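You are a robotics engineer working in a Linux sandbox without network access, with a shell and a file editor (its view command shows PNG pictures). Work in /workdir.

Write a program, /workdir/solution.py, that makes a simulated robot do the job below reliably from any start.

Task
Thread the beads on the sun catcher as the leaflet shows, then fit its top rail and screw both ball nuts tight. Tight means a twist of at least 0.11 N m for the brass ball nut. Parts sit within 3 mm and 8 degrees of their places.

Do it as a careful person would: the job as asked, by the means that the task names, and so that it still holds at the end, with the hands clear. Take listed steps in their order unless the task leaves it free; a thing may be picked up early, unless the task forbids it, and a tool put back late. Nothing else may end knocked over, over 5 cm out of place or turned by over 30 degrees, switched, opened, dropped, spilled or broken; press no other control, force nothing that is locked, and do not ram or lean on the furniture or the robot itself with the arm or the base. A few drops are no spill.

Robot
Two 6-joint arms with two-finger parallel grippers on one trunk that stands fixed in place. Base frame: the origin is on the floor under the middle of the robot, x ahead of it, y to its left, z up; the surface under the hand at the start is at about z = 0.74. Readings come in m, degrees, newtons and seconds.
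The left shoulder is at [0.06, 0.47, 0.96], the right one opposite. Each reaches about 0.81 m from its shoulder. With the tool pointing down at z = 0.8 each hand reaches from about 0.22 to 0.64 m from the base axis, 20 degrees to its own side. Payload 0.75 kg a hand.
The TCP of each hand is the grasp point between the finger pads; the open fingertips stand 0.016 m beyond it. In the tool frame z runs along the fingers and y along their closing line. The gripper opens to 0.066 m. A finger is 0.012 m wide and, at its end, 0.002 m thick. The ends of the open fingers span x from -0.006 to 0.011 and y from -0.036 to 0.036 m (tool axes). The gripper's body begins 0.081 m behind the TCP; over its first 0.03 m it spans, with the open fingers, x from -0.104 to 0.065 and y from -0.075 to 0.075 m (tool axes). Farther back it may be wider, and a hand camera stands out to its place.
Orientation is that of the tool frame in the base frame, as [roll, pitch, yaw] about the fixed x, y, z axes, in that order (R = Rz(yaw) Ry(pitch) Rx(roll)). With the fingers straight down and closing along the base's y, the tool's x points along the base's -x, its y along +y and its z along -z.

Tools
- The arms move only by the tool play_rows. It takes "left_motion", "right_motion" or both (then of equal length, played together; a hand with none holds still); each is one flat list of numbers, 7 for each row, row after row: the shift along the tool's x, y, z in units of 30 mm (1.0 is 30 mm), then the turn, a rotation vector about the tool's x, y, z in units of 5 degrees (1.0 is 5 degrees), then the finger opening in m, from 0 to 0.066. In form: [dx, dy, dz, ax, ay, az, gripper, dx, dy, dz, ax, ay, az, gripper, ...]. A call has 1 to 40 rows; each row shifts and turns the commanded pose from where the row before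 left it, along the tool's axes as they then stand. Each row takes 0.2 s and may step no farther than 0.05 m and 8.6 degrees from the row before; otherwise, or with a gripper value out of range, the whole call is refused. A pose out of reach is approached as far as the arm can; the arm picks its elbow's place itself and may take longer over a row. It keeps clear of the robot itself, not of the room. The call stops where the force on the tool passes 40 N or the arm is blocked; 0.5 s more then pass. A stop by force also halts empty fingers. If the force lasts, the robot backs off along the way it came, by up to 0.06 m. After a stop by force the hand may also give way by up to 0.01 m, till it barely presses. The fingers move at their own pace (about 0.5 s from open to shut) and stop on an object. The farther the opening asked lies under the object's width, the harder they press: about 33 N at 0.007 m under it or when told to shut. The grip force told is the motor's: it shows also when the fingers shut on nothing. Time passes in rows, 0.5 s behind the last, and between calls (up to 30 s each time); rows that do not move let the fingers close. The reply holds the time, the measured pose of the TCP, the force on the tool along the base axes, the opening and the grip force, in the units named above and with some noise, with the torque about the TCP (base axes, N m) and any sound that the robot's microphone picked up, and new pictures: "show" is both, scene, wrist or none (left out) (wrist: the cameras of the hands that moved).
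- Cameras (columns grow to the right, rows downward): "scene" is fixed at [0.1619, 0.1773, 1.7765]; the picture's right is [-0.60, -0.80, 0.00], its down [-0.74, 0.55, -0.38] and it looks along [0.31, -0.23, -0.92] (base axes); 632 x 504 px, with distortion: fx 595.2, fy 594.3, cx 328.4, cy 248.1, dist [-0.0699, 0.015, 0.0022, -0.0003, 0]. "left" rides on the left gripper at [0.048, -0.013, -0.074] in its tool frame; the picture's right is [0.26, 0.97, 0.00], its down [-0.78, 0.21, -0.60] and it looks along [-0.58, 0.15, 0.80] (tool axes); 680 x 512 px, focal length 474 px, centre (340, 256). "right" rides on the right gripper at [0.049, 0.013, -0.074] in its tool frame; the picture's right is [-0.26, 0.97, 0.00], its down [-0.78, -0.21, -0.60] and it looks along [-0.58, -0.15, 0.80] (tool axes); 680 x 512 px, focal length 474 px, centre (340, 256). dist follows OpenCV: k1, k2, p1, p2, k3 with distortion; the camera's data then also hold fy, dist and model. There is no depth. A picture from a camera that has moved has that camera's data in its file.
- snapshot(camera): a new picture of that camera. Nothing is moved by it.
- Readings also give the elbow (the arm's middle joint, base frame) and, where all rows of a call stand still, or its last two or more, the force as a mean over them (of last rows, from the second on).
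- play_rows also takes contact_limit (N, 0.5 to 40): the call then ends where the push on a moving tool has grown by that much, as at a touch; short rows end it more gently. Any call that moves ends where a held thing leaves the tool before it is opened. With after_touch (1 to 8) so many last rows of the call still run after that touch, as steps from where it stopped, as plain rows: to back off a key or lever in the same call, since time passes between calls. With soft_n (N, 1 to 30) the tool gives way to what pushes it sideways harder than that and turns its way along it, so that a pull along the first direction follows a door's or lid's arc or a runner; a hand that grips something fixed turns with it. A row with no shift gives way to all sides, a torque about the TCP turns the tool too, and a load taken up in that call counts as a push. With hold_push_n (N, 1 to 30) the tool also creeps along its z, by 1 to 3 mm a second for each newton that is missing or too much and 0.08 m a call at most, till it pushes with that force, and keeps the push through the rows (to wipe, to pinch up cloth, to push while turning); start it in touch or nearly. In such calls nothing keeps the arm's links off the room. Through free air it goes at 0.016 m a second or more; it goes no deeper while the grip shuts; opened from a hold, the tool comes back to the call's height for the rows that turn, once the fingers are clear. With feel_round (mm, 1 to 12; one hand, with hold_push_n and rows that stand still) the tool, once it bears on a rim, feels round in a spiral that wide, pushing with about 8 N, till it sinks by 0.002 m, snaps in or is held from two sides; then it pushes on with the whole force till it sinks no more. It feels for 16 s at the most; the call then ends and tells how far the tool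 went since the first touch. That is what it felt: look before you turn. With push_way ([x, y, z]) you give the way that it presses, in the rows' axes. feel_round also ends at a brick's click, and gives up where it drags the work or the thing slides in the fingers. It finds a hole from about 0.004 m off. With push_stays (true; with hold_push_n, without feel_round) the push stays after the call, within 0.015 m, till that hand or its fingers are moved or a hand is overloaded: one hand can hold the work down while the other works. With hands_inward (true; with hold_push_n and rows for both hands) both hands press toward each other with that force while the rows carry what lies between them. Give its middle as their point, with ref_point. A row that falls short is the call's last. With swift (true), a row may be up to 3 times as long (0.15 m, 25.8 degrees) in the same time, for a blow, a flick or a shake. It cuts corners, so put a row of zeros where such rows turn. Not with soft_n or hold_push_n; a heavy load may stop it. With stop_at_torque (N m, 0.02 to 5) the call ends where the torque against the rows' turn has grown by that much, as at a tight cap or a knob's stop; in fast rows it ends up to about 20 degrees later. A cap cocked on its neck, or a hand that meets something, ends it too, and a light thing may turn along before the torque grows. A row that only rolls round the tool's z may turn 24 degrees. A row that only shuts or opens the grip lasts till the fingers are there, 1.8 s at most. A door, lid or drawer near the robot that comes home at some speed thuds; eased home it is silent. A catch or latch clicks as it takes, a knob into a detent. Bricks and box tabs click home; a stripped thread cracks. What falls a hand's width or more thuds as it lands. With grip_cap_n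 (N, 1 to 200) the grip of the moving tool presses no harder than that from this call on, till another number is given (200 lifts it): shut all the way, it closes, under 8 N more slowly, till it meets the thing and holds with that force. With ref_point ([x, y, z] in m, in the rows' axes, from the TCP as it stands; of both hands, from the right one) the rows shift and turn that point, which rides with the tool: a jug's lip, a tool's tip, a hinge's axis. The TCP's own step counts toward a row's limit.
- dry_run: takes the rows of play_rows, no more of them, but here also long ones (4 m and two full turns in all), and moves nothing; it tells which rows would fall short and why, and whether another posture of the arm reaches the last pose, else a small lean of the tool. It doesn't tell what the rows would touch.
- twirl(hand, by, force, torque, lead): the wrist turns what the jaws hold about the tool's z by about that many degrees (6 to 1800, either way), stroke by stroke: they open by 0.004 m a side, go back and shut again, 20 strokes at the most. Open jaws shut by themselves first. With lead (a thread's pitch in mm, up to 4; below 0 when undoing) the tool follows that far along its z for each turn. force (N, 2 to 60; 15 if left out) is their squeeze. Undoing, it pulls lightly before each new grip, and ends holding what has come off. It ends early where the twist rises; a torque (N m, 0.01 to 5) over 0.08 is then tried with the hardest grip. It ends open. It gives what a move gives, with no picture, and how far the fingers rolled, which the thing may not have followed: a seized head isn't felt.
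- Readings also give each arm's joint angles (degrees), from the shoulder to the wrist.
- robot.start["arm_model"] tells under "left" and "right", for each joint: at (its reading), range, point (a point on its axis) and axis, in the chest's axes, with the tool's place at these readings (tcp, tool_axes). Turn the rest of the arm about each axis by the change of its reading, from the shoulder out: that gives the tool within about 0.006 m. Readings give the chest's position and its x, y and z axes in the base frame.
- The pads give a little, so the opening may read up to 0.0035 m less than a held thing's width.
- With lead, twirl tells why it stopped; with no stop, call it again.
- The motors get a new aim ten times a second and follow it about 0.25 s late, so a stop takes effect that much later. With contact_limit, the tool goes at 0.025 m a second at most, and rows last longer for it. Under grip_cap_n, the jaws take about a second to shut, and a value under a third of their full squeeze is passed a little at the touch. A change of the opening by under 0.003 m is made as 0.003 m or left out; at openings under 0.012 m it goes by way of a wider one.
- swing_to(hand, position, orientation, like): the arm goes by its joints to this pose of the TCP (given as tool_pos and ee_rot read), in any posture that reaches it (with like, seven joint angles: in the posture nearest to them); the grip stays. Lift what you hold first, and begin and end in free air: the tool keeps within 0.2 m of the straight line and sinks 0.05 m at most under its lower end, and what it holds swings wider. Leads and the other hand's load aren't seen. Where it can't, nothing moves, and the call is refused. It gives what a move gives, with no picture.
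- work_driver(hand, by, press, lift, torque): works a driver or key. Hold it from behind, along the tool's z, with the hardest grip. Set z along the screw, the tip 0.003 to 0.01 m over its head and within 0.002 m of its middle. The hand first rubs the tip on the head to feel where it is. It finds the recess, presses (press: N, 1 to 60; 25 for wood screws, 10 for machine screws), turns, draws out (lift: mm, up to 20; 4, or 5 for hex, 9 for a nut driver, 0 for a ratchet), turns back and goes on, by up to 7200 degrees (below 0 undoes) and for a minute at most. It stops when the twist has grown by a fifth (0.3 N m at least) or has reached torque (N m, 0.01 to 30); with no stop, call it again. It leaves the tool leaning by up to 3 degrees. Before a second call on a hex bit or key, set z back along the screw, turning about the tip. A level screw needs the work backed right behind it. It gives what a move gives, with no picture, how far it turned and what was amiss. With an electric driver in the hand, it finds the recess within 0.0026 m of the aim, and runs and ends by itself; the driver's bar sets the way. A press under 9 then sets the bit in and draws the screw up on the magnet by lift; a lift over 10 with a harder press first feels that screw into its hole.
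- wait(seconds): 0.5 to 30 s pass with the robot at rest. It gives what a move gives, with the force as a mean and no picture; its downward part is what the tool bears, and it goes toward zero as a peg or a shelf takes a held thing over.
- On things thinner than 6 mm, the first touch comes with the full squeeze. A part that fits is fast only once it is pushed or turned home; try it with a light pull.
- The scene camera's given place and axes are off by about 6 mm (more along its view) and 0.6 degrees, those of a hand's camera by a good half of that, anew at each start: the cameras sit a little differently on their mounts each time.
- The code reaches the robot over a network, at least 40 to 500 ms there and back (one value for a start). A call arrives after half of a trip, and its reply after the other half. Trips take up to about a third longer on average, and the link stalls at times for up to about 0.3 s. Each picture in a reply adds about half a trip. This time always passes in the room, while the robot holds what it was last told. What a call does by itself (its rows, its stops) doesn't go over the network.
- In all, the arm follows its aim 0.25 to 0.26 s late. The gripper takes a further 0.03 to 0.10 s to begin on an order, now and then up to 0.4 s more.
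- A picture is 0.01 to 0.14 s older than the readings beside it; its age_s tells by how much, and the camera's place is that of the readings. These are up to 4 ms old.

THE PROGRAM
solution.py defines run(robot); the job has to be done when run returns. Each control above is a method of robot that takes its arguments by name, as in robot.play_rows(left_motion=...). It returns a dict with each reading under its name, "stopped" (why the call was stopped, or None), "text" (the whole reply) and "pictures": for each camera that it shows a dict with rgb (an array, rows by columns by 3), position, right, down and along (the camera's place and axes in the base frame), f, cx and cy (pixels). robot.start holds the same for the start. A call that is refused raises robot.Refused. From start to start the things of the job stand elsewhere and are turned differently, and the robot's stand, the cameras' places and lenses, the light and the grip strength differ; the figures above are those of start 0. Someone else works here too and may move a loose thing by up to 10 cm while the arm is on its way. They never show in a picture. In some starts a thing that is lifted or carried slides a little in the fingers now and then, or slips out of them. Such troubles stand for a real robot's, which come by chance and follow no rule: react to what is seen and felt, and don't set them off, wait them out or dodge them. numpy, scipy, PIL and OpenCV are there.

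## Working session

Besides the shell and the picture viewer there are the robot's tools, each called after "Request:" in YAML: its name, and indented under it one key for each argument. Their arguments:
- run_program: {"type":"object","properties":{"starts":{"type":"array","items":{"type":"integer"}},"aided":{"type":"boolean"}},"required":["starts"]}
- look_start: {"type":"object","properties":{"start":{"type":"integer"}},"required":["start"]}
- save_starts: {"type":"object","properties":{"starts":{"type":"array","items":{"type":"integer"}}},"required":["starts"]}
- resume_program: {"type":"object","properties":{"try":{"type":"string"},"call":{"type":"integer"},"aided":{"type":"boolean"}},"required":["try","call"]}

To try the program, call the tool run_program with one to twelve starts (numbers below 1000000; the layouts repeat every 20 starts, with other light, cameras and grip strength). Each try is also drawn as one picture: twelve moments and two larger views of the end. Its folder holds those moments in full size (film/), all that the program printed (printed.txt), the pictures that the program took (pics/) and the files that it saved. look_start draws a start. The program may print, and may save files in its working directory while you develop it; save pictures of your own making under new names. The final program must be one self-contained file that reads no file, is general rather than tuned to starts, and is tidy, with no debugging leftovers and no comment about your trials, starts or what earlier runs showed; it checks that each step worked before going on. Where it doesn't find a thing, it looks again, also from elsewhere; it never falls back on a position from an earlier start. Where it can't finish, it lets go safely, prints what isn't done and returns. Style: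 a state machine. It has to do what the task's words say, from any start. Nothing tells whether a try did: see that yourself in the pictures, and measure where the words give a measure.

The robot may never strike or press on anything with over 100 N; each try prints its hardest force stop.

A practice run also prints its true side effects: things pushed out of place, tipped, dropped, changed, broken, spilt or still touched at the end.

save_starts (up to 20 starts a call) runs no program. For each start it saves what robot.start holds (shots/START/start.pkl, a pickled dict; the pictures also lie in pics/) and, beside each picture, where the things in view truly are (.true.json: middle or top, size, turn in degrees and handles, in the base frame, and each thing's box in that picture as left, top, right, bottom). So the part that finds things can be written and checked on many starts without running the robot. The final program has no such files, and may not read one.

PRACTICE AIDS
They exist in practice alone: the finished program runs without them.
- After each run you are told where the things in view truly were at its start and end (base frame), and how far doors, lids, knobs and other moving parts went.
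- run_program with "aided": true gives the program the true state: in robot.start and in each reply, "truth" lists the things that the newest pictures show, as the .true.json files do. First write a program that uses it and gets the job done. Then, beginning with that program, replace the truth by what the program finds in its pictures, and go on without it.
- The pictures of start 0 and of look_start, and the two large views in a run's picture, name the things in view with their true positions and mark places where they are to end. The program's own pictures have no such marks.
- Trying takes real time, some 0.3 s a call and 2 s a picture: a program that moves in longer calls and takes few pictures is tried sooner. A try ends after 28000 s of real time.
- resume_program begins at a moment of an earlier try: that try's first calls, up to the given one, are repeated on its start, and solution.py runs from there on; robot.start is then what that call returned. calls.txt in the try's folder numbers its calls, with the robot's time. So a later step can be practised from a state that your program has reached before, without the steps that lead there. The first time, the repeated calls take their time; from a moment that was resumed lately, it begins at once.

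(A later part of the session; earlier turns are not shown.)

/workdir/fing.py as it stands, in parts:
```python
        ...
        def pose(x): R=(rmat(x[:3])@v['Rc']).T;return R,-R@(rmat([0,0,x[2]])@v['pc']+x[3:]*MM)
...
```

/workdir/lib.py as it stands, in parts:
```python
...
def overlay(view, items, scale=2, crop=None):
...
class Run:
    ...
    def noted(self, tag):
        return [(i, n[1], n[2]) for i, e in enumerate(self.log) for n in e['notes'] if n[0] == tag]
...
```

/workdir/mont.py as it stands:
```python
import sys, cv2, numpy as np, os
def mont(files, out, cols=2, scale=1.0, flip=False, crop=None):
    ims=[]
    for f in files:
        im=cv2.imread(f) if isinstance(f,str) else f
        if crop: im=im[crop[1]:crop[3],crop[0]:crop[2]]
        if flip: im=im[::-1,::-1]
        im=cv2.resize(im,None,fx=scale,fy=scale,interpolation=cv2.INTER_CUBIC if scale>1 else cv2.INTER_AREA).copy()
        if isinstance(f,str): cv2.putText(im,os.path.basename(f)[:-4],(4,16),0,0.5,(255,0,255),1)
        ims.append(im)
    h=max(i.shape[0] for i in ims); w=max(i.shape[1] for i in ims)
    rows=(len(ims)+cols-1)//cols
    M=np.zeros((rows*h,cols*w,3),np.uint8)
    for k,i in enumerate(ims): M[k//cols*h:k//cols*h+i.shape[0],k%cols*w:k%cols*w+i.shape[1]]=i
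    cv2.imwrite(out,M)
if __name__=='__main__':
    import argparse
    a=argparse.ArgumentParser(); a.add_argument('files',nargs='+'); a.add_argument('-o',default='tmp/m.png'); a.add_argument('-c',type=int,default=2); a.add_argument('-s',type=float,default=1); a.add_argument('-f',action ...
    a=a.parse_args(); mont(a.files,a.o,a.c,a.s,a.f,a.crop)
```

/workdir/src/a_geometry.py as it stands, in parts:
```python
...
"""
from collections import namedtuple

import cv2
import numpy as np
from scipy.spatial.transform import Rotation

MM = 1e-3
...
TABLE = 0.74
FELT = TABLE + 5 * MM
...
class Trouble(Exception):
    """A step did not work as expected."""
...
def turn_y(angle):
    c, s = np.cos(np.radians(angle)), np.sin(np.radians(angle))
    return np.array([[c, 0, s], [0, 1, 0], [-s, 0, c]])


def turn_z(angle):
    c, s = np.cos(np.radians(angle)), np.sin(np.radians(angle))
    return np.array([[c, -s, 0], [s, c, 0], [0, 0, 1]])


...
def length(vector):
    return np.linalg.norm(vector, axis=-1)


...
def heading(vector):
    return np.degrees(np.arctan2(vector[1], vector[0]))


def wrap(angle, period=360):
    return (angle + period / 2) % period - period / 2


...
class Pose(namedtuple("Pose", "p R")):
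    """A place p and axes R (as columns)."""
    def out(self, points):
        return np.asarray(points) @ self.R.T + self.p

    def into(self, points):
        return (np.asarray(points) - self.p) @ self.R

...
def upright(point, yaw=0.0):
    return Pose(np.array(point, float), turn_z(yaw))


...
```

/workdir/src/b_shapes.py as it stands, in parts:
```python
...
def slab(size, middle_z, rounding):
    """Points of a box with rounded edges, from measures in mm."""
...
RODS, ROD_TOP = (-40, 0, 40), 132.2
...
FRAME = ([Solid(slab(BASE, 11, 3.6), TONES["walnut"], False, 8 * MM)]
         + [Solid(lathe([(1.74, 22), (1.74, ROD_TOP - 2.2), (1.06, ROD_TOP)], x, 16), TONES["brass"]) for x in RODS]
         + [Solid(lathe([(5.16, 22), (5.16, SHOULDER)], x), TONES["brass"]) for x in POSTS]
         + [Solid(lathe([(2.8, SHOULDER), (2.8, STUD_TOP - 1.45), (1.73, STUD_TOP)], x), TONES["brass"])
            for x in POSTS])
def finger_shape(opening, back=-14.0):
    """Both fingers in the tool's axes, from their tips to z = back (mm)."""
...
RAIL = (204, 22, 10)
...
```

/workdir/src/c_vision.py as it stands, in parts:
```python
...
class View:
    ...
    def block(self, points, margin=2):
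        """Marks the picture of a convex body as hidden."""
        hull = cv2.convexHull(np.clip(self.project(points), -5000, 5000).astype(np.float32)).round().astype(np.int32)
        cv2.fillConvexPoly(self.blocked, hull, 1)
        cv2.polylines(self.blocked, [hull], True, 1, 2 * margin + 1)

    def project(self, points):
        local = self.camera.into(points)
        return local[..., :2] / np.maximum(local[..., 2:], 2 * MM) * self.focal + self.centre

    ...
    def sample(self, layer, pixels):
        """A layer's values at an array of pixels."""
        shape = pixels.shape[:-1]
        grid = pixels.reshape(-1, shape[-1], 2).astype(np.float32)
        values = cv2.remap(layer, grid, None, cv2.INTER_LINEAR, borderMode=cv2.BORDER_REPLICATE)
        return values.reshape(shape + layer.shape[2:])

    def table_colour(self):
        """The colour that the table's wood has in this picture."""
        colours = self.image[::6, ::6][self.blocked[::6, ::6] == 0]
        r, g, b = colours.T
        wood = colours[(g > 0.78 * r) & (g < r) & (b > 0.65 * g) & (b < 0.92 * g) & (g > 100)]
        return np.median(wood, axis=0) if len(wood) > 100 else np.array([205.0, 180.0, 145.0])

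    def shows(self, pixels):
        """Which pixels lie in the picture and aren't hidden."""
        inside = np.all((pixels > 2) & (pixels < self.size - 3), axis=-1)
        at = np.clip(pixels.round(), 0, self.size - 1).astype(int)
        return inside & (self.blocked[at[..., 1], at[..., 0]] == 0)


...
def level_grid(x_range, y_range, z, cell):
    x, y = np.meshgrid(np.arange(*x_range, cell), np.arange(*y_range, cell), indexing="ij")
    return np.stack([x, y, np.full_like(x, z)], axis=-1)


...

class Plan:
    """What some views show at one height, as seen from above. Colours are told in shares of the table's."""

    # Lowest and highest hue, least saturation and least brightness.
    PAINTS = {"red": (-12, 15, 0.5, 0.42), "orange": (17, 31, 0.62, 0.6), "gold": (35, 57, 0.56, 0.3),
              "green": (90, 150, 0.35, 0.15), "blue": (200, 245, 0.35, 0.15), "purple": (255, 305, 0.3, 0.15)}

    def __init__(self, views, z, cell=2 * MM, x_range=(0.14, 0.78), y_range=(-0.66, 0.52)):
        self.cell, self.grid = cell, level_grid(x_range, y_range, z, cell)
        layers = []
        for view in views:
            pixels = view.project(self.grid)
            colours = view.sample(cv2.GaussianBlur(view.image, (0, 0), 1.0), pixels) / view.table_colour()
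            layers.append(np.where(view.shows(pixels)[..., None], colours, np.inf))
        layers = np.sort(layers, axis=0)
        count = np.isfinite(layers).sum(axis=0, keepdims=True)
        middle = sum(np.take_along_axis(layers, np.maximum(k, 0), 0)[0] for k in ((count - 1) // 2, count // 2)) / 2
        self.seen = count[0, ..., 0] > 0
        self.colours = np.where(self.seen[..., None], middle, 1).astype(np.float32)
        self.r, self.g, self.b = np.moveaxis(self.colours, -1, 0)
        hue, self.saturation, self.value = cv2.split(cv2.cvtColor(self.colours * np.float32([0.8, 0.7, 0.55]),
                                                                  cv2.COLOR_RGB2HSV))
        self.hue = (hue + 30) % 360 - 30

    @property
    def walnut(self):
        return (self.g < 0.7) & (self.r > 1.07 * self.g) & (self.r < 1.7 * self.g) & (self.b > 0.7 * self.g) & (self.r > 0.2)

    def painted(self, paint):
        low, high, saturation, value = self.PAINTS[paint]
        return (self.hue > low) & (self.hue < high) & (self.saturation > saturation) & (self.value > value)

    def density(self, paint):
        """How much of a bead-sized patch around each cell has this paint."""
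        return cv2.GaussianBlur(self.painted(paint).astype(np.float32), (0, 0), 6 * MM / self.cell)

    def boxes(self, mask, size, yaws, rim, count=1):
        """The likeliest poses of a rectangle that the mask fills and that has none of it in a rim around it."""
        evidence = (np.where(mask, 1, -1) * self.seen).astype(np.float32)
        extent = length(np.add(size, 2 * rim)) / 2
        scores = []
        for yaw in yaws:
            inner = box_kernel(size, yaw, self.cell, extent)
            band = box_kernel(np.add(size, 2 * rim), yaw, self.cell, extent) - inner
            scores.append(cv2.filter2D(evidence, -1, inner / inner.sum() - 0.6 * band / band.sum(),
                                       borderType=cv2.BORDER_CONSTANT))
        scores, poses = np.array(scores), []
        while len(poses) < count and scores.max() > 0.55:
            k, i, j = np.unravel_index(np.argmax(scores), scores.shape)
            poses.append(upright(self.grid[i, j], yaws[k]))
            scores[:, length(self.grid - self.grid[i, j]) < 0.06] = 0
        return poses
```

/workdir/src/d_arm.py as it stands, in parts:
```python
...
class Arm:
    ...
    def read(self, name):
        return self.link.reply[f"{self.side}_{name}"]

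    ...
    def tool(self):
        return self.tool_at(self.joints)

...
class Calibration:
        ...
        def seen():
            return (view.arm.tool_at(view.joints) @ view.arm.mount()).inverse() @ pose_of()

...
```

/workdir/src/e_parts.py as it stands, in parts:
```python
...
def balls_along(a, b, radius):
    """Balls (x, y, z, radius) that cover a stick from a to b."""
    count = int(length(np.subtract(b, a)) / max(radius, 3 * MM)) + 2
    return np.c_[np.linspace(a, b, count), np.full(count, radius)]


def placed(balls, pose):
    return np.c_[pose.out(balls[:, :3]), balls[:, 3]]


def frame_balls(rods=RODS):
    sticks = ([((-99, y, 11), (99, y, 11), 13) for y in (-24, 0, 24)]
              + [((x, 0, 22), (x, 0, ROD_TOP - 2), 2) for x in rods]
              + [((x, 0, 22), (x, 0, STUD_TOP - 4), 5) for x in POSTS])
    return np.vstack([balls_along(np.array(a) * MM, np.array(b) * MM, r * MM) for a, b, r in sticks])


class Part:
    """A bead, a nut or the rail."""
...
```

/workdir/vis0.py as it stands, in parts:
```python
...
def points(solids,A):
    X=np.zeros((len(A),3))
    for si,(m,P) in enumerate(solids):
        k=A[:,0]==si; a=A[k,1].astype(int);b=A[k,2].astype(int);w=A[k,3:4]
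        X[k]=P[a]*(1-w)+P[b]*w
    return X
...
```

```bash
cd /workdir
cat > src/f_room.py <<'E'


# -------------------------------------------------------------------- room

def hand_pieces(opening):
    """The fingers, their knuckles, the camera and the gripper's body as convex pieces in the tool's axes."""
    knuckles = [slab((36, 44, 36), -64, 0) + [2 * MM, side * (opening / 2 + 26 * MM), 0] for side in (1, -1)]
    camera = slab((26, 60, 26), -80, 0) + [52 * MM, 0, 0]
    body = slab((169, 150, 150), -156, 0) - [19.5 * MM, 0, 0]
    return [finger.points for finger in finger_shape(opening, -50)] + knuckles + [camera, body]


@lru_cache(maxsize=None)
def hand_faces(opening):
    """The hand's corners and its pieces' face planes, with the room that the bulky pieces should keep."""
    hulls = [ConvexHull(piece) for piece in hand_pieces(opening)]
    extra = [0, 0, 4 * MM, 4 * MM, 4 * MM, 6 * MM]
    corners = np.vstack([np.c_[hull.points[hull.vertices], [room] * len(hull.vertices)] for hull, room in zip(hulls, extra)])
    return corners, [np.unique(hull.equations.round(6), axis=0) - [0, 0, 0, room] for hull, room in zip(hulls, extra)]


def clearance(tool, opening, balls):
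    """How far a hand stays from some balls; its fingertips may come close to the table."""
    corners, pieces = hand_faces(round(opening, 3))
    local = tool.into(balls[:, :3])
    gaps = [np.min(np.max(local @ faces[:, :3].T + faces[:, 3], axis=1) - balls[:, 3]) for faces in pieces]
    bulky = corners[corners[:, 3] > 0]
    return min(*gaps, np.min(tool.out(bulky[:, :3])[:, 2] - bulky[:, 3]) - FELT)


def gap_between(balls, others):
    return np.min(cdist(balls[:, :3], others[:, :3]) - balls[:, 3:] - others[:, 3])


class Room:
    """What is known of the things on the table."""

    TRAYS = ((0.168, 0.22), (0.24, 0.24))
    LEAFLET = (0.42, 0.32, 67)
    LOOKS = {"red": "red", "orange": "orange", "green": "green", "blue": "blue", "purple": "purple",
             "yellow": "gold", "nut": "gold"}

    def __init__(self, calibration):
        self.calibration = calibration
        self.loose, self.mounted = [], []
        self.trays, self.leaflet, self.near_edge = [], None, None
        self.fixtures = np.zeros((0, 4))

    @property
    def frame(self):
        return self.calibration.frame

    def floor(self, point):
        inside = [np.all(abs(tray.into(point)[:2]) < np.array(size) / 2) for tray, size in self.trays]
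        return FELT if any(inside) else TABLE

    def balls(self, without=None, frame=None, rods=RODS):
        """Everything on the table but one part, as balls."""
        frame = frame or self.frame
        return np.vstack([self.fixtures, placed(frame_balls(rods), frame)]
                         + [placed(part.balls, frame @ part.pose) for part in self.mounted if part is not without]
                         + [placed(part.balls, part.pose) for part in self.loose if part is not without])

    def hide_frame(self, view):
        for solid in FRAME:
            view.block(self.frame.out(solid.points), 4)
        for part in self.mounted:
            view.block((self.frame @ part.pose).out(part.points), 4)

    def hide_leaflet(self, view):
        width, height, slope = self.LEAFLET
        top = height * np.array([np.cos(np.radians(slope)), 0, np.sin(np.radians(slope))])
        view.block(self.leaflet.out([np.add(corner, [0, side * width / 2, 0])
                                     for corner in ([0, 0, 0], top, [0.2, 0, 0]) for side in (1, -1)]))

    def find_fixtures(self, views):
        """Finds both trays, the leaflet and the table's near edge."""
        plan = Plan(views, TABLE + 6 * MM)
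        pale = (plan.g > 1.035 * plan.r) & (plan.g > 0.6)
        y = plan.grid[..., 1] - self.frame.p[1]
        self.trays, sticks = [], []
        for size, side in zip(self.TRAYS, (1, -1)):
            for tray in plan.boxes(pale & (y * side > 0), np.subtract(size, 0.02), np.arange(-12, 13, 1.0), 20 * MM):
                self.trays.append((tray, size))
                corners = tray.out((np.r_[size, 0] / 2 - [5 * MM, 5 * MM, -1.5 * MM]) * [[1, 1, 1], [1, -1, 1], [-1, -1, 1], [-1, 1, 1]])
                sticks += [balls_along(a, b, 5 * MM) for a, b in zip(corners, np.roll(corners, 1, axis=0))]
        printed = (plan.b > 1.1 * plan.r) | plan.walnut
        behind = plan.grid[..., 0] > max([tray.p[0] + size[0] / 2 for tray, size in self.trays], default=0) - 0.04
        width, height, slope = self.LEAFLET
        strips = plan.boxes(printed & behind, (0.05, width), np.arange(-16, 17, 1.0), 30 * MM)
        wood = ((plan.g > 0.7) & (plan.b < 1.12 * plan.r) | ~plan.seen)[:, abs(y[0]) < 0.2]
        off_table = (wood.mean(axis=1) < 0.5) & (plan.grid[:, 0, 0] < self.frame.p[0] - 0.05)
        if len(self.trays) < 2 or not strips or not off_table.any():
            raise Trouble("the trays, the leaflet or the table's edge aren't to be seen")
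        self.near_edge = plan.grid[off_table, 0, 0].max()
        self.leaflet = Pose(strips[0].out([-0.025, 0, -6 * MM]), strips[0].R)
        for up in np.arange(0, height, 12 * MM):
            middle = turn_y(-slope) @ [up, 0, -10 * MM]
            sticks.append(balls_along(*self.leaflet.out([middle + [0, side * width / 2, 0] for side in (1, -1)]), 14 * MM))
        self.fixtures = np.vstack(sticks)

    def survey(self, views):
        """Replaces what is known of the loose parts wherever these views show the table."""
        for view in views:
            self.hide_frame(view)
        if self.leaflet is None:
            self.find_fixtures(views)
        for view in views:
            self.hide_leaflet(view)
        plan = Plan(views, TABLE + 13 * MM)
        found = []
        if not any(part.kind == "rail" for part in self.mounted):
            rails = plan.boxes(plan.walnut, np.array(RAIL[:2]) * MM, np.arange(-90, 90, 2), 10 * MM)
            found += [Part("rail", pose) for pose in rails]
        paints = list(Plan.PAINTS)
        density = np.array([plan.density(paint) for paint in paints]) * (plan.grid[..., 0] > self.near_edge)
        while density.max() > 0.33:
            k, i, j = np.unravel_index(np.argmax(density), density.shape)
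            away = length(plan.grid - plan.grid[i, j])
            kind = paints[k]
            if kind == "gold":
                kind = "nut" if np.median(plan.hue[plan.painted(kind) & (away < 10 * MM)]) < 43.3 else "yellow"
            found.append(Part(kind, upright(plan.grid[i, j])))
            found[-1].score = density[k, i, j], np.median(plan.hue[plan.painted(paints[k]) & (away < 10 * MM)]), np.median(plan.value[plan.painted(paints[k]) & (away < 10 * MM)])
            density[:, away < 17 * MM] = 0
            density[k, away < 20 * MM] = 0
        shown = plan.grid[plan.seen]
        self.loose = found + [part for part in self.loose if length(shown - part.pose.p)[:].min() > 12 * MM]
E
python - <<'E'
s=open('src/a_geometry.py').read()
s=s.replace("from collections import namedtuple\n","from collections import namedtuple\nfrom functools import lru_cache\n").replace("from scipy.spatial.transform","from scipy.spatial import ConvexHull\nfrom scipy.spatial.distance import cdist\nfrom scipy.spatial.transform")
open('src/a_geometry.py','w').write(s)
E
cat > t7.py <<'E'
from lib import *
from collections import Counter
ims=[]
runs=[f'011_start{s}' for s in (0,1,3,4,6,7,9)]+[f'012_start{s}' for s in (2,5,8,10,11,12,13,14,15,16,17,18)]
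ROOMS={}
for name in runs:
    R=Run(name)
    V=[R.view(i) for i,_,_ in R.noted('survey')]
    T={}
    for e in R.log:
        for t in e['reply'].get('truth',[]): T[t['name'],tuple(np.round(t['centre'][:2],2))]=t
    room=Room(R.cal); t0=time.time()
    try: room.survey(V)
    except Trouble as t: print(name,t,len(room.trays)); continue
    t0=time.time()-t0
    ft=[t for t in T.values() if 'frame' in t['name']][0]
    dyaw=wrap(R.cal.place[2]-ft['yaw'],180); g=lambda c: turn_z(dyaw)@(np.array(c)-ft['centre'])+np.r_[room.frame.p[:2],.812]
    errs=[];bad=[]
    for p in room.loose:
        d,t=min(((length((g(t['centre'])-p.pose.p)[:2]),k) for k,t in T.items() if p.kind in t['name']),default=(9,0)); errs.append(d/MM)
        if d>.006: bad.append((p.kind,p.pose.p[:2].round(3),round(d/MM),np.round(getattr(p,'score',0),2)))
    print(name[4:],len(room.loose),'edge %.3f leaf'%room.near_edge,room.leaflet.p[:2].round(3),round(heading(room.leaflet.R[:,0])),[round(heading(t.R[:,0])) for t,_ in room.trays],'err %.1f'%np.median(errs),'min %.2f'%min(p.score[0] for p in room.loose if p.kind!='rail'),'nut',[np.round(p.score[1:],2) for p in room.loose if p.kind=='nut'],'yel',np.min([p.score[1:] for p in room.loose if p.kind=='yellow'],0).round(2),bad,'%.1fs'%t0)
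    ROOMS[name]=dict(loose=[(p.kind,tuple(p.pose)) for p in room.loose],trays=[(tuple(t),s) for t,s in room.trays],leaflet=tuple(room.leaflet),edge=room.near_edge,fixtures=room.fixtures,place=R.cal.place,truth=[dict(t,centre=g(t['centre'])) for t in T.values()])
    P=Plan([R.view(i) for i,_,_ in R.noted('survey')],.748)
    im=(np.clip(P.colours*[.8,.7,.55],0,1)*255).astype(np.uint8)[...,::-1].copy()
    px=lambda p:(int(round((p[1]+.66)/.002)),int(round((p[0]-.14)/.002)))
    for b in room.fixtures[::3]:
        if b[2]<.75: cv2.circle(im,px(b),0,(255,0,255),-1)
    cv2.line(im,px((room.near_edge,-.6)),px((room.near_edge,.5)),(255,0,0),1)
    for p in room.loose: cv2.circle(im,px(p.pose.p),9,(0,0,0),1)
    ims.append(im[::-1,::-1])
pickle.dump(ROOMS,open('tmp/rooms.pkl','wb'))
mont(ims[7:],'tmp/m.png',3,.85)
E
python t7.py
```

```text
start0 18 edge 0.296 leaf [ 0.67 -0.06] 0 [1, 1] err 2.2 min 0.40 nut [array([38.45,  0.61], dtype=float32), array([38.56,  0.55], dtype=float32)] yel [43.72  0.77] [('nut', array([ 0.38, -0.35]), 129, array([ 0.65, 38.56,  0.55], dtype=float32))] 2.8s
start1 18 edge 0.250 leaf [0.65 0.01] 2 [1, 0] err 2.5 min 0.48 nut [array([38.46,  0.61], dtype=float32), array([37.44,  0.61], dtype=float32)] yel [43.84  0.71] [('rail', array([ 0.54, -0.3 ]), 9000, np.int64(0)), ('nut', array([ 0.46, -0.34]), 9000, array([ 0.78, 38.46,  0.61], dtype=float32)), ('nut', array([ 0.44, -0.2 ]), 9000, array([ 0.68, 37.44,  0.61], dtype=float32))] 2.7s
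011_start3 the trays, the leaflet or the table's edge aren't to be seen 2
start4 18 edge 0.250 leaf [0.6  0.06] 3 [1, -1] err 1.7 min 0.53 nut [array([38.13,  0.59], dtype=float32), array([38.06,  0.69], dtype=float32)] yel [44.87  0.81] [('rail', array([ 0.54, -0.3 ]), 9000, np.int64(0)), ('nut', array([ 0.49, -0.15]), 9000, array([ 0.64, 38.13,  0.59], dtype=float32)), ('nut', array([ 0.49, -0.44]), 9000, array([ 0.53, 38.06,  0.69], dtype=float32))] 2.7s
start6 18 edge 0.304 leaf [0.64 0.07] -1 [0, -2] err 2.5 min 0.49 nut [array([39.6 ,  0.67], dtype=float32), array([37.31,  0.61], dtype=float32)] yel [43.9   0.78] [('rail', array([ 0.61, -0.3 ]), 9000, np.int64(0)), ('nut', array([ 0.46, -0.4 ]), 9000, array([ 0.66, 39.6 ,  0.67], dtype=float32)), ('nut', array([ 0.52, -0.16]), 9000, array([ 0.52, 37.31,  0.61], dtype=float32))] 2.9s
011_start7 the trays, the leaflet or the table's edge aren't to be seen 2
start9 18 edge 0.248 leaf [ 0.62 -0.12] -1 [0, 1] err 2.1 min 0.54 nut [array([37.86,  0.55], dtype=float32), array([38.88,  0.7 ], dtype=float32)] yel [44.56  0.79] [('rail', array([ 0.54, -0.35]), 9000, np.int64(0)), ('nut', array([ 0.33, -0.38]), 9000, array([ 0.7 , 37.86,  0.55], dtype=float32)), ('nut', array([ 0.44, -0.2 ]), 9000, array([ 0.54, 38.88,  0.7 ], dtype=float32))] 2.8s
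start2 18 edge 0.260 leaf [ 0.65 -0.1 ] 2 [-1, 0] err 2.8 min 0.54 nut [array([37.99,  0.66], dtype=float32), array([38.25,  0.57], dtype=float32)] yel [44.09  0.8 ] [('nut', array([ 0.5 , -0.36]), 9000, array([ 0.71, 37.99,  0.66], dtype=float32)), ('nut', array([ 0.33, -0.4 ]), 9000, array([ 0.54, 38.25,  0.57], dtype=float32))] 2.9s
012_start5 the trays, the leaflet or the table's edge aren't to be seen 2
start8 18 edge 0.180 leaf [ 0.57 -0.03] -3 [0, 0] err 1.6 min 0.46 nut [array([38.04,  0.64], dtype=float32), array([37.99,  0.65], dtype=float32)] yel [44.51  0.77] [('rail', array([ 0.49, -0.3 ]), 9000, np.int64(0)), ('nut', array([ 0.27, -0.35]), 9000, array([ 0.55, 38.04,  0.64], dtype=float32)), ('nut', array([ 0.45, -0.16]), 9000, array([ 0.46, 37.99,  0.65], dtype=float32))] 2.9s
start10 18 edge 0.142 leaf [0.54 0.01] -8 [1, 1] err 1.7 min 0.44 nut [array([37.71,  0.64], dtype=float32), array([37.04,  0.61], dtype=float32)] yel [43.96  0.75] [('nut', array([ 0.41, -0.35]), 200, array([ 0.66, 37.71,  0.64], dtype=float32))] 2.8s
start11 18 edge 0.292 leaf [ 0.66 -0.11] 2 [1, 1] err 2.1 min 0.51 nut [array([39.24,  0.68], dtype=float32), array([37.24,  0.58], dtype=float32)] yel [44.29  0.77] [('rail', array([ 0.59, -0.35]), 9000, np.int64(0)), ('nut', array([ 0.54, -0.43]), 9000, array([ 0.66, 39.24,  0.68], dtype=float32)), ('yellow', array([0.62, 0.08]), 7, array([ 0.65, 44.29,  0.77], dtype=float32)), ('nut', array([ 0.48, -0.26]), 9000, array([ 0.51, 37.24,  0.58], dtype=float32))] 2.6s
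start12 17 edge 0.244 leaf [0.63 0.07] -10 [3, 4] err 2.6 min 0.43 nut [array([37.96,  0.63], dtype=float32)] yel [45.46  0.78] [('rail', array([ 0.54, -0.33]), 9000, np.int64(0)), ('nut', array([ 0.43, -0.43]), 9000, array([ 0.62, 37.96,  0.63], dtype=float32))] 2.7s
start13 18 edge 0.164 leaf [0.56 0.03] 1 [-1, 0] err 1.7 min 0.52 nut [array([37.77,  0.61], dtype=float32), array([38.04,  0.64], dtype=float32)] yel [45.58  0.82] [('nut', array([ 0.35, -0.43]), 148, array([ 0.58, 38.04,  0.64], dtype=float32))] 2.7s
start14 18 edge 0.182 leaf [ 0.57 -0.09] 2 [2, -1] err 1.9 min 0.48 nut [array([39.02,  0.64], dtype=float32), array([38.15,  0.63], dtype=float32)] yel [45.77  0.78] [('nut', array([ 0.4 , -0.42]), 216, array([ 0.75, 39.02,  0.64], dtype=float32))] 2.7s
start15 17 edge 0.296 leaf [ 0.67 -0.1 ] 1 [0, 0] err 3.2 min 0.43 nut [array([38.56,  0.71], dtype=float32), array([37.99,  0.65], dtype=float32)] yel [44.43  0.75] [('nut', array([ 0.56, -0.49]), 9000, array([ 0.6 , 38.56,  0.71], dtype=float32)), ('nut', array([ 0.53, -0.21]), 9000, array([ 0.43, 37.99,  0.65], dtype=float32))] 2.7s
start16 18 edge 0.300 leaf [ 0.67 -0.18] 1 [1, 5] err 1.9 min 0.58 nut [array([38.53,  0.67], dtype=float32), array([43.04,  0.72], dtype=float32), array([38.27,  0.61], dtype=float32)] yel [44.81  0.82] [('nut', array([ 0.51, -0.5 ]), 9000, array([ 0.73, 38.53,  0.67], dtype=float32)), ('orange', array([ 0.56, -0.26]), 6, array([ 0.71, 22.25,  0.86], dtype=float32)), ('nut', array([0.62, 0.28]), 9000, array([ 0.64, 43.04,  0.72], dtype=float32)), ('nut', array([ 0.43, -0.34]), 9000, array([ 0.58, 38.27,  0.61], dtype=float32))] 2.6s
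012_start17 the trays, the leaflet or the table's edge aren't to be seen 2
start18 18 edge 0.204 leaf [0.59 0.01] -8 [1, 1] err 3.0 min 0.50 nut [array([38.38,  0.68], dtype=float32), array([37.56,  0.6 ], dtype=float32)] yel [44.4   0.81] [('rail', array([ 0.5 , -0.35]), 9000, np.int64(0)), ('yellow', array([0.51, 0.32]), 7, array([ 0.73, 44.7 ,  0.81], dtype=float32)), ('red', array([0.32, 0.31]), 7, array([0.62, 2.85, 0.67], dtype=float32)), ('nut', array([ 0.4 , -0.37]), 9000, array([ 0.52, 38.38,  0.68], dtype=float32)), ('nut', array([ 0.29, -0.31]), 9000, array([ 0.5 , 37.56,  0.6 ], dtype=float32))] 2.6s
```

View /workdir/tmp/m.png

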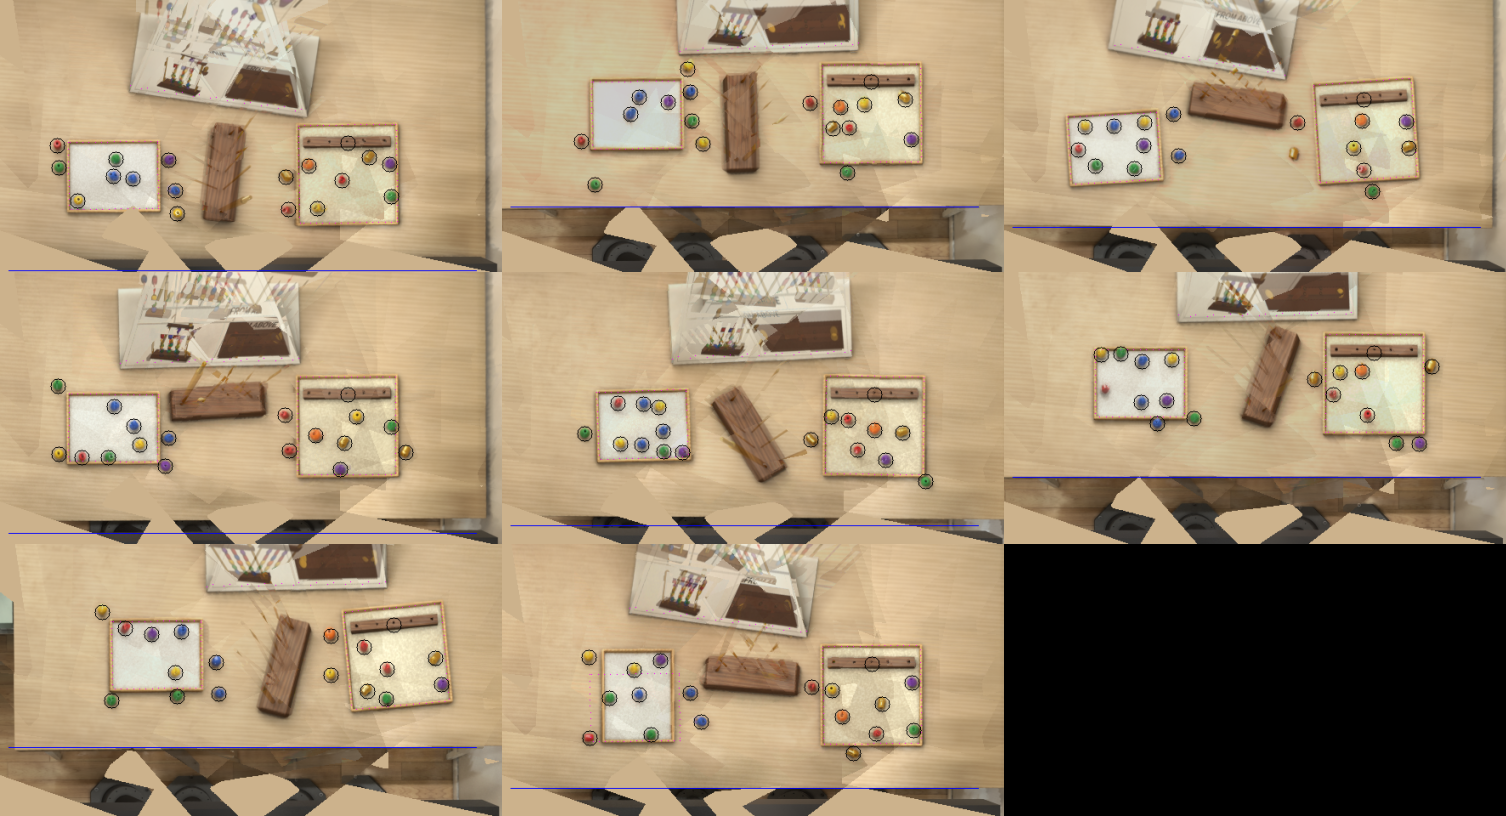

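```bash
cd /workdir && cat > t8.py <<'E'
from lib import *
ims=[]
for name,pt in (('012_start12',(.42,-.16)),('012_start15',(.502,.284))):
    R=Run(name); room=Room(R.cal)
    V=[R.view(i) for i,_,_ in R.noted('survey')]
    for v in V: room.hide_frame(v)
    P=Plan(V,.753); 
    for paint in ('gold','red'):
        d=P.density(paint)*(length(P.grid[...,:2]-pt)<.03); print(name,paint,d.max())
    for v in V:
        px=v.project(np.r_[pt,.753])
        if np.all((px>0)&(px<v.size)): ims.append(overlay(v,[],2,(px,50)))
mont(ims,'tmp/m.png',6,1)
E
python t8.py
```

```text
012_start12 gold 0.3092009
012_start12 red 0.0
012_start15 gold 0.0
012_start15 red 0.34198496
```

View /workdir/tmp/m.png

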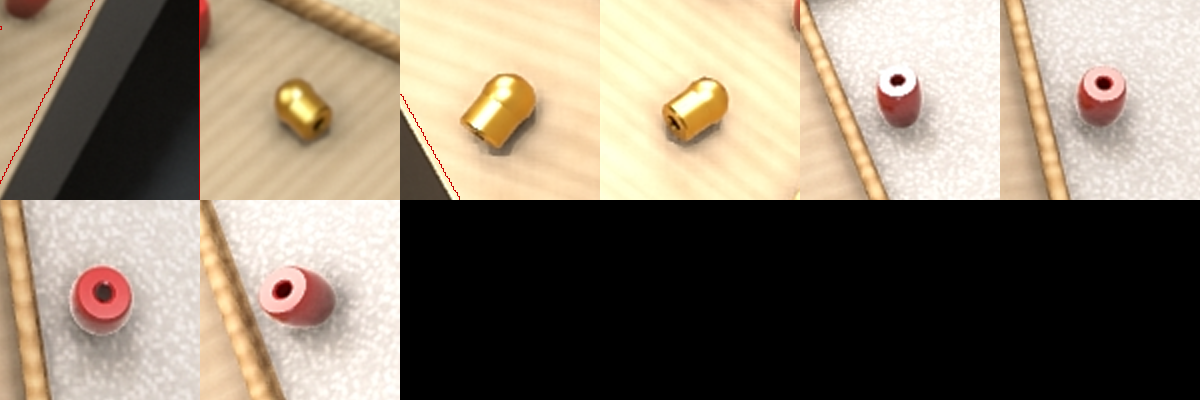

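```bash
cd /workdir && python - <<'E'
s=open('src/c_vision.py').read()
a=s.index("class Plan:"); b=s.index("    def boxes(self")
s=s[:a]+'''class Plan:
    """What some views show at one height, as seen from above. Colours are told in shares of the table's."""

    # Lowest and highest hue, least saturation and least brightness.
    PAINTS = {"red": (-14, 13, 0.33, 0.45), "orange": (17, 31, 0.62, 0.62), "gold": (35, 58, 0.52, 0.3),
              "green": (90, 160, 0.25, 0.15), "blue": (200, 245, 0.3, 0.15), "purple": (255, 305, 0.22, 0.15)}

    def __init__(self, views, z, cell=2 * MM, x_range=(0.14, 0.78), y_range=(-0.66, 0.52)):
        self.cell, self.grid = cell, level_grid(x_range, y_range, z, cell)
        pixels = [view.project(self.grid) for view in views]
        self.shown = np.array([view.shows(at) for view, at in zip(views, pixels)])
        self.seen = self.shown.any(axis=0)
        colours = np.float32([view.sample(cv2.GaussianBlur(view.image, (0, 0), 1.0), at) / view.table_colour()
                              for view, at in zip(views, pixels)])
        self.r, self.g, self.b = np.moveaxis(colours, -1, 0)
        hsv = [cv2.cvtColor(layer * np.float32([0.8, 0.7, 0.55]), cv2.COLOR_RGB2HSV) for layer in colours]
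        hue, self.saturation, self.value = np.moveaxis(hsv, -1, 0)
        self.hue = (hue + 30) % 360 - 30

    def share(self, masks):
        """For each cell, the share of the views that show it in which it is masked."""
        return np.float32((masks & self.shown).sum(axis=0) / np.maximum(self.shown.sum(axis=0), 1))

    @property
    def walnut(self):
        r, g, b = self.r, self.g, self.b
        return (g < 0.7) & (r > 1.07 * g) & (r < 1.7 * g) & (b > 0.7 * g) & (r > 0.2)

    def painted(self, paint):
        low, high, saturation, value = self.PAINTS[paint]
        return self.shown & (self.hue > low) & (self.hue < high) & (self.saturation > saturation) & (self.value > value)

    def density(self, paint):
        """How much of a bead-sized patch around each cell has this paint."""
        return cv2.GaussianBlur(self.share(self.painted(paint)), (0, 0), 6 * MM / self.cell)

'''+s[b:]
s=s.replace('''    def boxes(self, mask, size''','''    def boxes(self, masks, size''').replace("that the mask fills and that has none of it in a rim around it","that the masks fill, with none of them in a rim around it").replace("evidence = (np.where(mask, 1, -1) * self.seen).astype(np.float32)","evidence = (2 * self.share(masks) - 1) * self.seen")
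open('src/c_vision.py','w').write(s)
s=open('src/f_room.py').read()
s=s.replace("np.subtract(size, 0.02), np.arange(-12, 13, 1.0), 20 * MM)","np.subtract(size, 0.02), np.r_[-12:13, 78:103], 20 * MM)").replace("np.arange(-16, 17, 1.0)","np.r_[-16:17]")
s=s.replace('''        wood = ((plan.g > 0.7) & (plan.b < 1.12 * plan.r) | ~plan.seen)[:, abs(y[0]) < 0.2]
        off_table = (wood.mean(axis=1) < 0.5) & (plan.grid[:, 0, 0] < self.frame.p[0] - 0.05)
        if len(self.trays) < 2 or not strips or not off_table.any():
            raise Trouble("the trays, the leaflet or the table's edge aren't to be seen")
        self.near_edge = plan.grid[off_table, 0, 0].max()
''','''        if len(self.trays) < 2 or not strips:
            raise Trouble("the trays or the leaflet aren't to be seen")
        bright = plan.share(plan.g > 0.7)[:, abs(y[0]) < 0.35].sum(axis=1)
        rows = plan.grid[:, 0, 0]
        off_table = (bright < 0.5 * plan.seen[:, abs(y[0]) < 0.35].sum(axis=1) + 10) & (rows < self.frame.p[0])
        self.near_edge = np.max(rows[off_table], initial=rows[0])
''')
s=s.replace("while density.max() > 0.33:","while density.max() > 0.22:").replace("< 43.3 else","< 41.5 else")
s=s.replace('''        shown = plan.grid[plan.seen]''','''        self.rest = density.max(axis=(1, 2))
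        shown = plan.grid[plan.seen]''')
open('src/f_room.py','w').write(s)
s=open('t7.py').read()
s=s.replace("if d>.006: bad","if .008<d<.05 or (d>.008 and p.kind not in('nut','rail')): bad").replace("[np.round(p.score[1:],2) for p in room.loose if p.kind=='nut']","[round(float(p.score[1]),1) for p in room.loose if p.kind=='nut'],'rest',room.rest.round(2)")
s=s.replace("im=(np.clip(P.colours*[.8,.7,.55],0,1)*255)","im=(np.clip((np.stack([P.r,P.g,P.b],-1)*P.shown[...,None]).sum(0)/np.maximum(P.shown.sum(0),1)[...,None]*[.8,.7,.55],0,1)*255)")
open('t7.py','w').write(s)
E
python t7.py
```

```text
start0 19 edge 0.296 leaf [ 0.67 -0.06] 0 [1, 1] err 2.5 min 0.24 nut [38.1, 38.4, 39.0] rest [0.14 0.12 0.21 0.08 0.11 0.08] yel [43.94  0.77] [] 3.6s
start1 18 edge 0.250 leaf [0.65 0.01] 1 [0, 0] err 2.4 min 0.56 nut [38.1, 37.8] rest [0.14 0.12 0.21 0.14 0.1  0.1 ] yel [43.47  0.73] [] 3.4s
start3 18 edge 0.196 leaf [ 0.59 -0.11] -8 [0, 0] err 2.3 min 0.39 nut [37.7, 37.5] rest [0.14 0.1  0.16 0.1  0.19 0.09] yel [44.03  0.77] [] 3.5s
start4 18 edge 0.250 leaf [0.6  0.06] 3 [1, 0] err 2.2 min 0.53 nut [39.4, 38.3] rest [0.18 0.12 0.19 0.16 0.07 0.11] yel [44.27  0.79] [] 3.5s
start6 19 edge 0.304 leaf [0.64 0.07] -1 [1, -1] err 2.1 min 0.25 nut [39.3, 38.6] rest [0.15 0.1  0.19 0.1  0.1  0.1 ] yel [43.83  0.78] [('red', array([ 0.53, -0.3 ]), 22, array([0.25, 5.02, 0.8 ], dtype=float32))] 3.5s
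start7 20 edge 0.194 leaf [ 0.57 -0.05] -5 [1, 0] err 2.3 min 0.25 nut [38.0, 38.7, 38.3] rest [0.07 0.13 0.18 0.16 0.13 0.06] yel [43.52  0.76] [('nut', array([ 0.3 , -0.41]), 19, array([ 0.29, 38.25,  0.51], dtype=float32)), ('red', array([0.41, 0.29]), 23, array([0.25, 3.44, 0.79], dtype=float32))] 3.5s
start9 18 edge 0.248 leaf [ 0.62 -0.12] -1 [0, 1] err 2.4 min 0.50 nut [38.0, 39.3] rest [0.17 0.1  0.16 0.07 0.14 0.09] yel [43.95  0.78] [] 3.4s
start2 18 edge 0.260 leaf [ 0.65 -0.1 ] 2 [0, 0] err 2.8 min 0.56 nut [37.7, 38.3] rest [0.07 0.1  0.07 0.07 0.05 0.07] yel [44.58  0.79] [] 3.6s
start5 18 edge 0.200 leaf [ 0.59 -0.1 ] -4 [0, 0] err 1.0 min 0.40 nut [37.0, 37.5] rest [0.04 0.1  0.09 0.06 0.06 0.08] yel [44.4   0.77] [] 3.5s
start8 18 edge 0.194 leaf [ 0.57 -0.03] -3 [-1, 0] err 2.4 min 0.48 nut [37.7, 38.1] rest [0.12 0.07 0.17 0.1  0.06 0.07] yel [44.6   0.76] [] 3.5s
start10 18 edge 0.174 leaf [0.54 0.01] -8 [1, 1] err 1.6 min 0.44 nut [37.9, 37.7] rest [0.05 0.12 0.12 0.07 0.05 0.07] yel [44.31  0.78] [] 3.4s
start11 18 edge 0.292 leaf [ 0.66 -0.11] 1 [1, 0] err 2.0 min 0.51 nut [38.9, 37.2] rest [0.09 0.11 0.19 0.12 0.09 0.06] yel [45.17  0.78] [] 3.1s
start12 18 edge 0.244 leaf [0.63 0.07] -10 [4, 4] err 3.4 min 0.36 nut [37.7, 37.6] rest [0.06 0.1  0.12 0.06 0.06 0.06] yel [44.91  0.78] [] 3.0s
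start13 18 edge 0.194 leaf [0.56 0.03] 1 [-1, 0] err 2.1 min 0.56 nut [38.0, 38.3] rest [0.05 0.11 0.14 0.07 0.06 0.08] yel [45.13  0.82] [] 3.1s
start14 18 edge 0.200 leaf [ 0.57 -0.09] 2 [2, -1] err 1.9 min 0.55 nut [38.3, 38.6] rest [0.05 0.11 0.13 0.08 0.07 0.09] yel [44.76  0.75] [] 3.5s
start15 18 edge 0.296 leaf [ 0.67 -0.1 ] 1 [-1, 0] err 2.9 min 0.46 nut [38.5, 38.2] rest [0.11 0.11 0.18 0.08 0.07 0.06] yel [43.42  0.71] [] 3.4s
start16 19 edge 0.300 leaf [ 0.67 -0.18] 1 [1, 5] err 2.0 min 0.28 nut [38.4, 38.4, 38.5] rest [0.12 0.13 0.11 0.08 0.06 0.13] yel [42.75  0.72] [] 3.5s
start17 18 edge 0.202 leaf [ 0.56 -0.03] 1 [91, 0] err 1.4 min 0.38 nut [38.6, 38.3] rest [0.05 0.11 0.12 0.08 0.05 0.06] yel [43.83  0.78] [] 3.4s
start18 18 edge 0.204 leaf [0.59 0.01] -8 [91, 1] err 3.0 min 0.50 nut [38.5, 37.8] rest [0.05 0.12 0.16 0.06 0.04 0.07] yel [43.29  0.76] [('yellow', array([0.51, 0.32]), 9, array([ 0.7 , 43.29,  0.76], dtype=float32))] 3.4s
```

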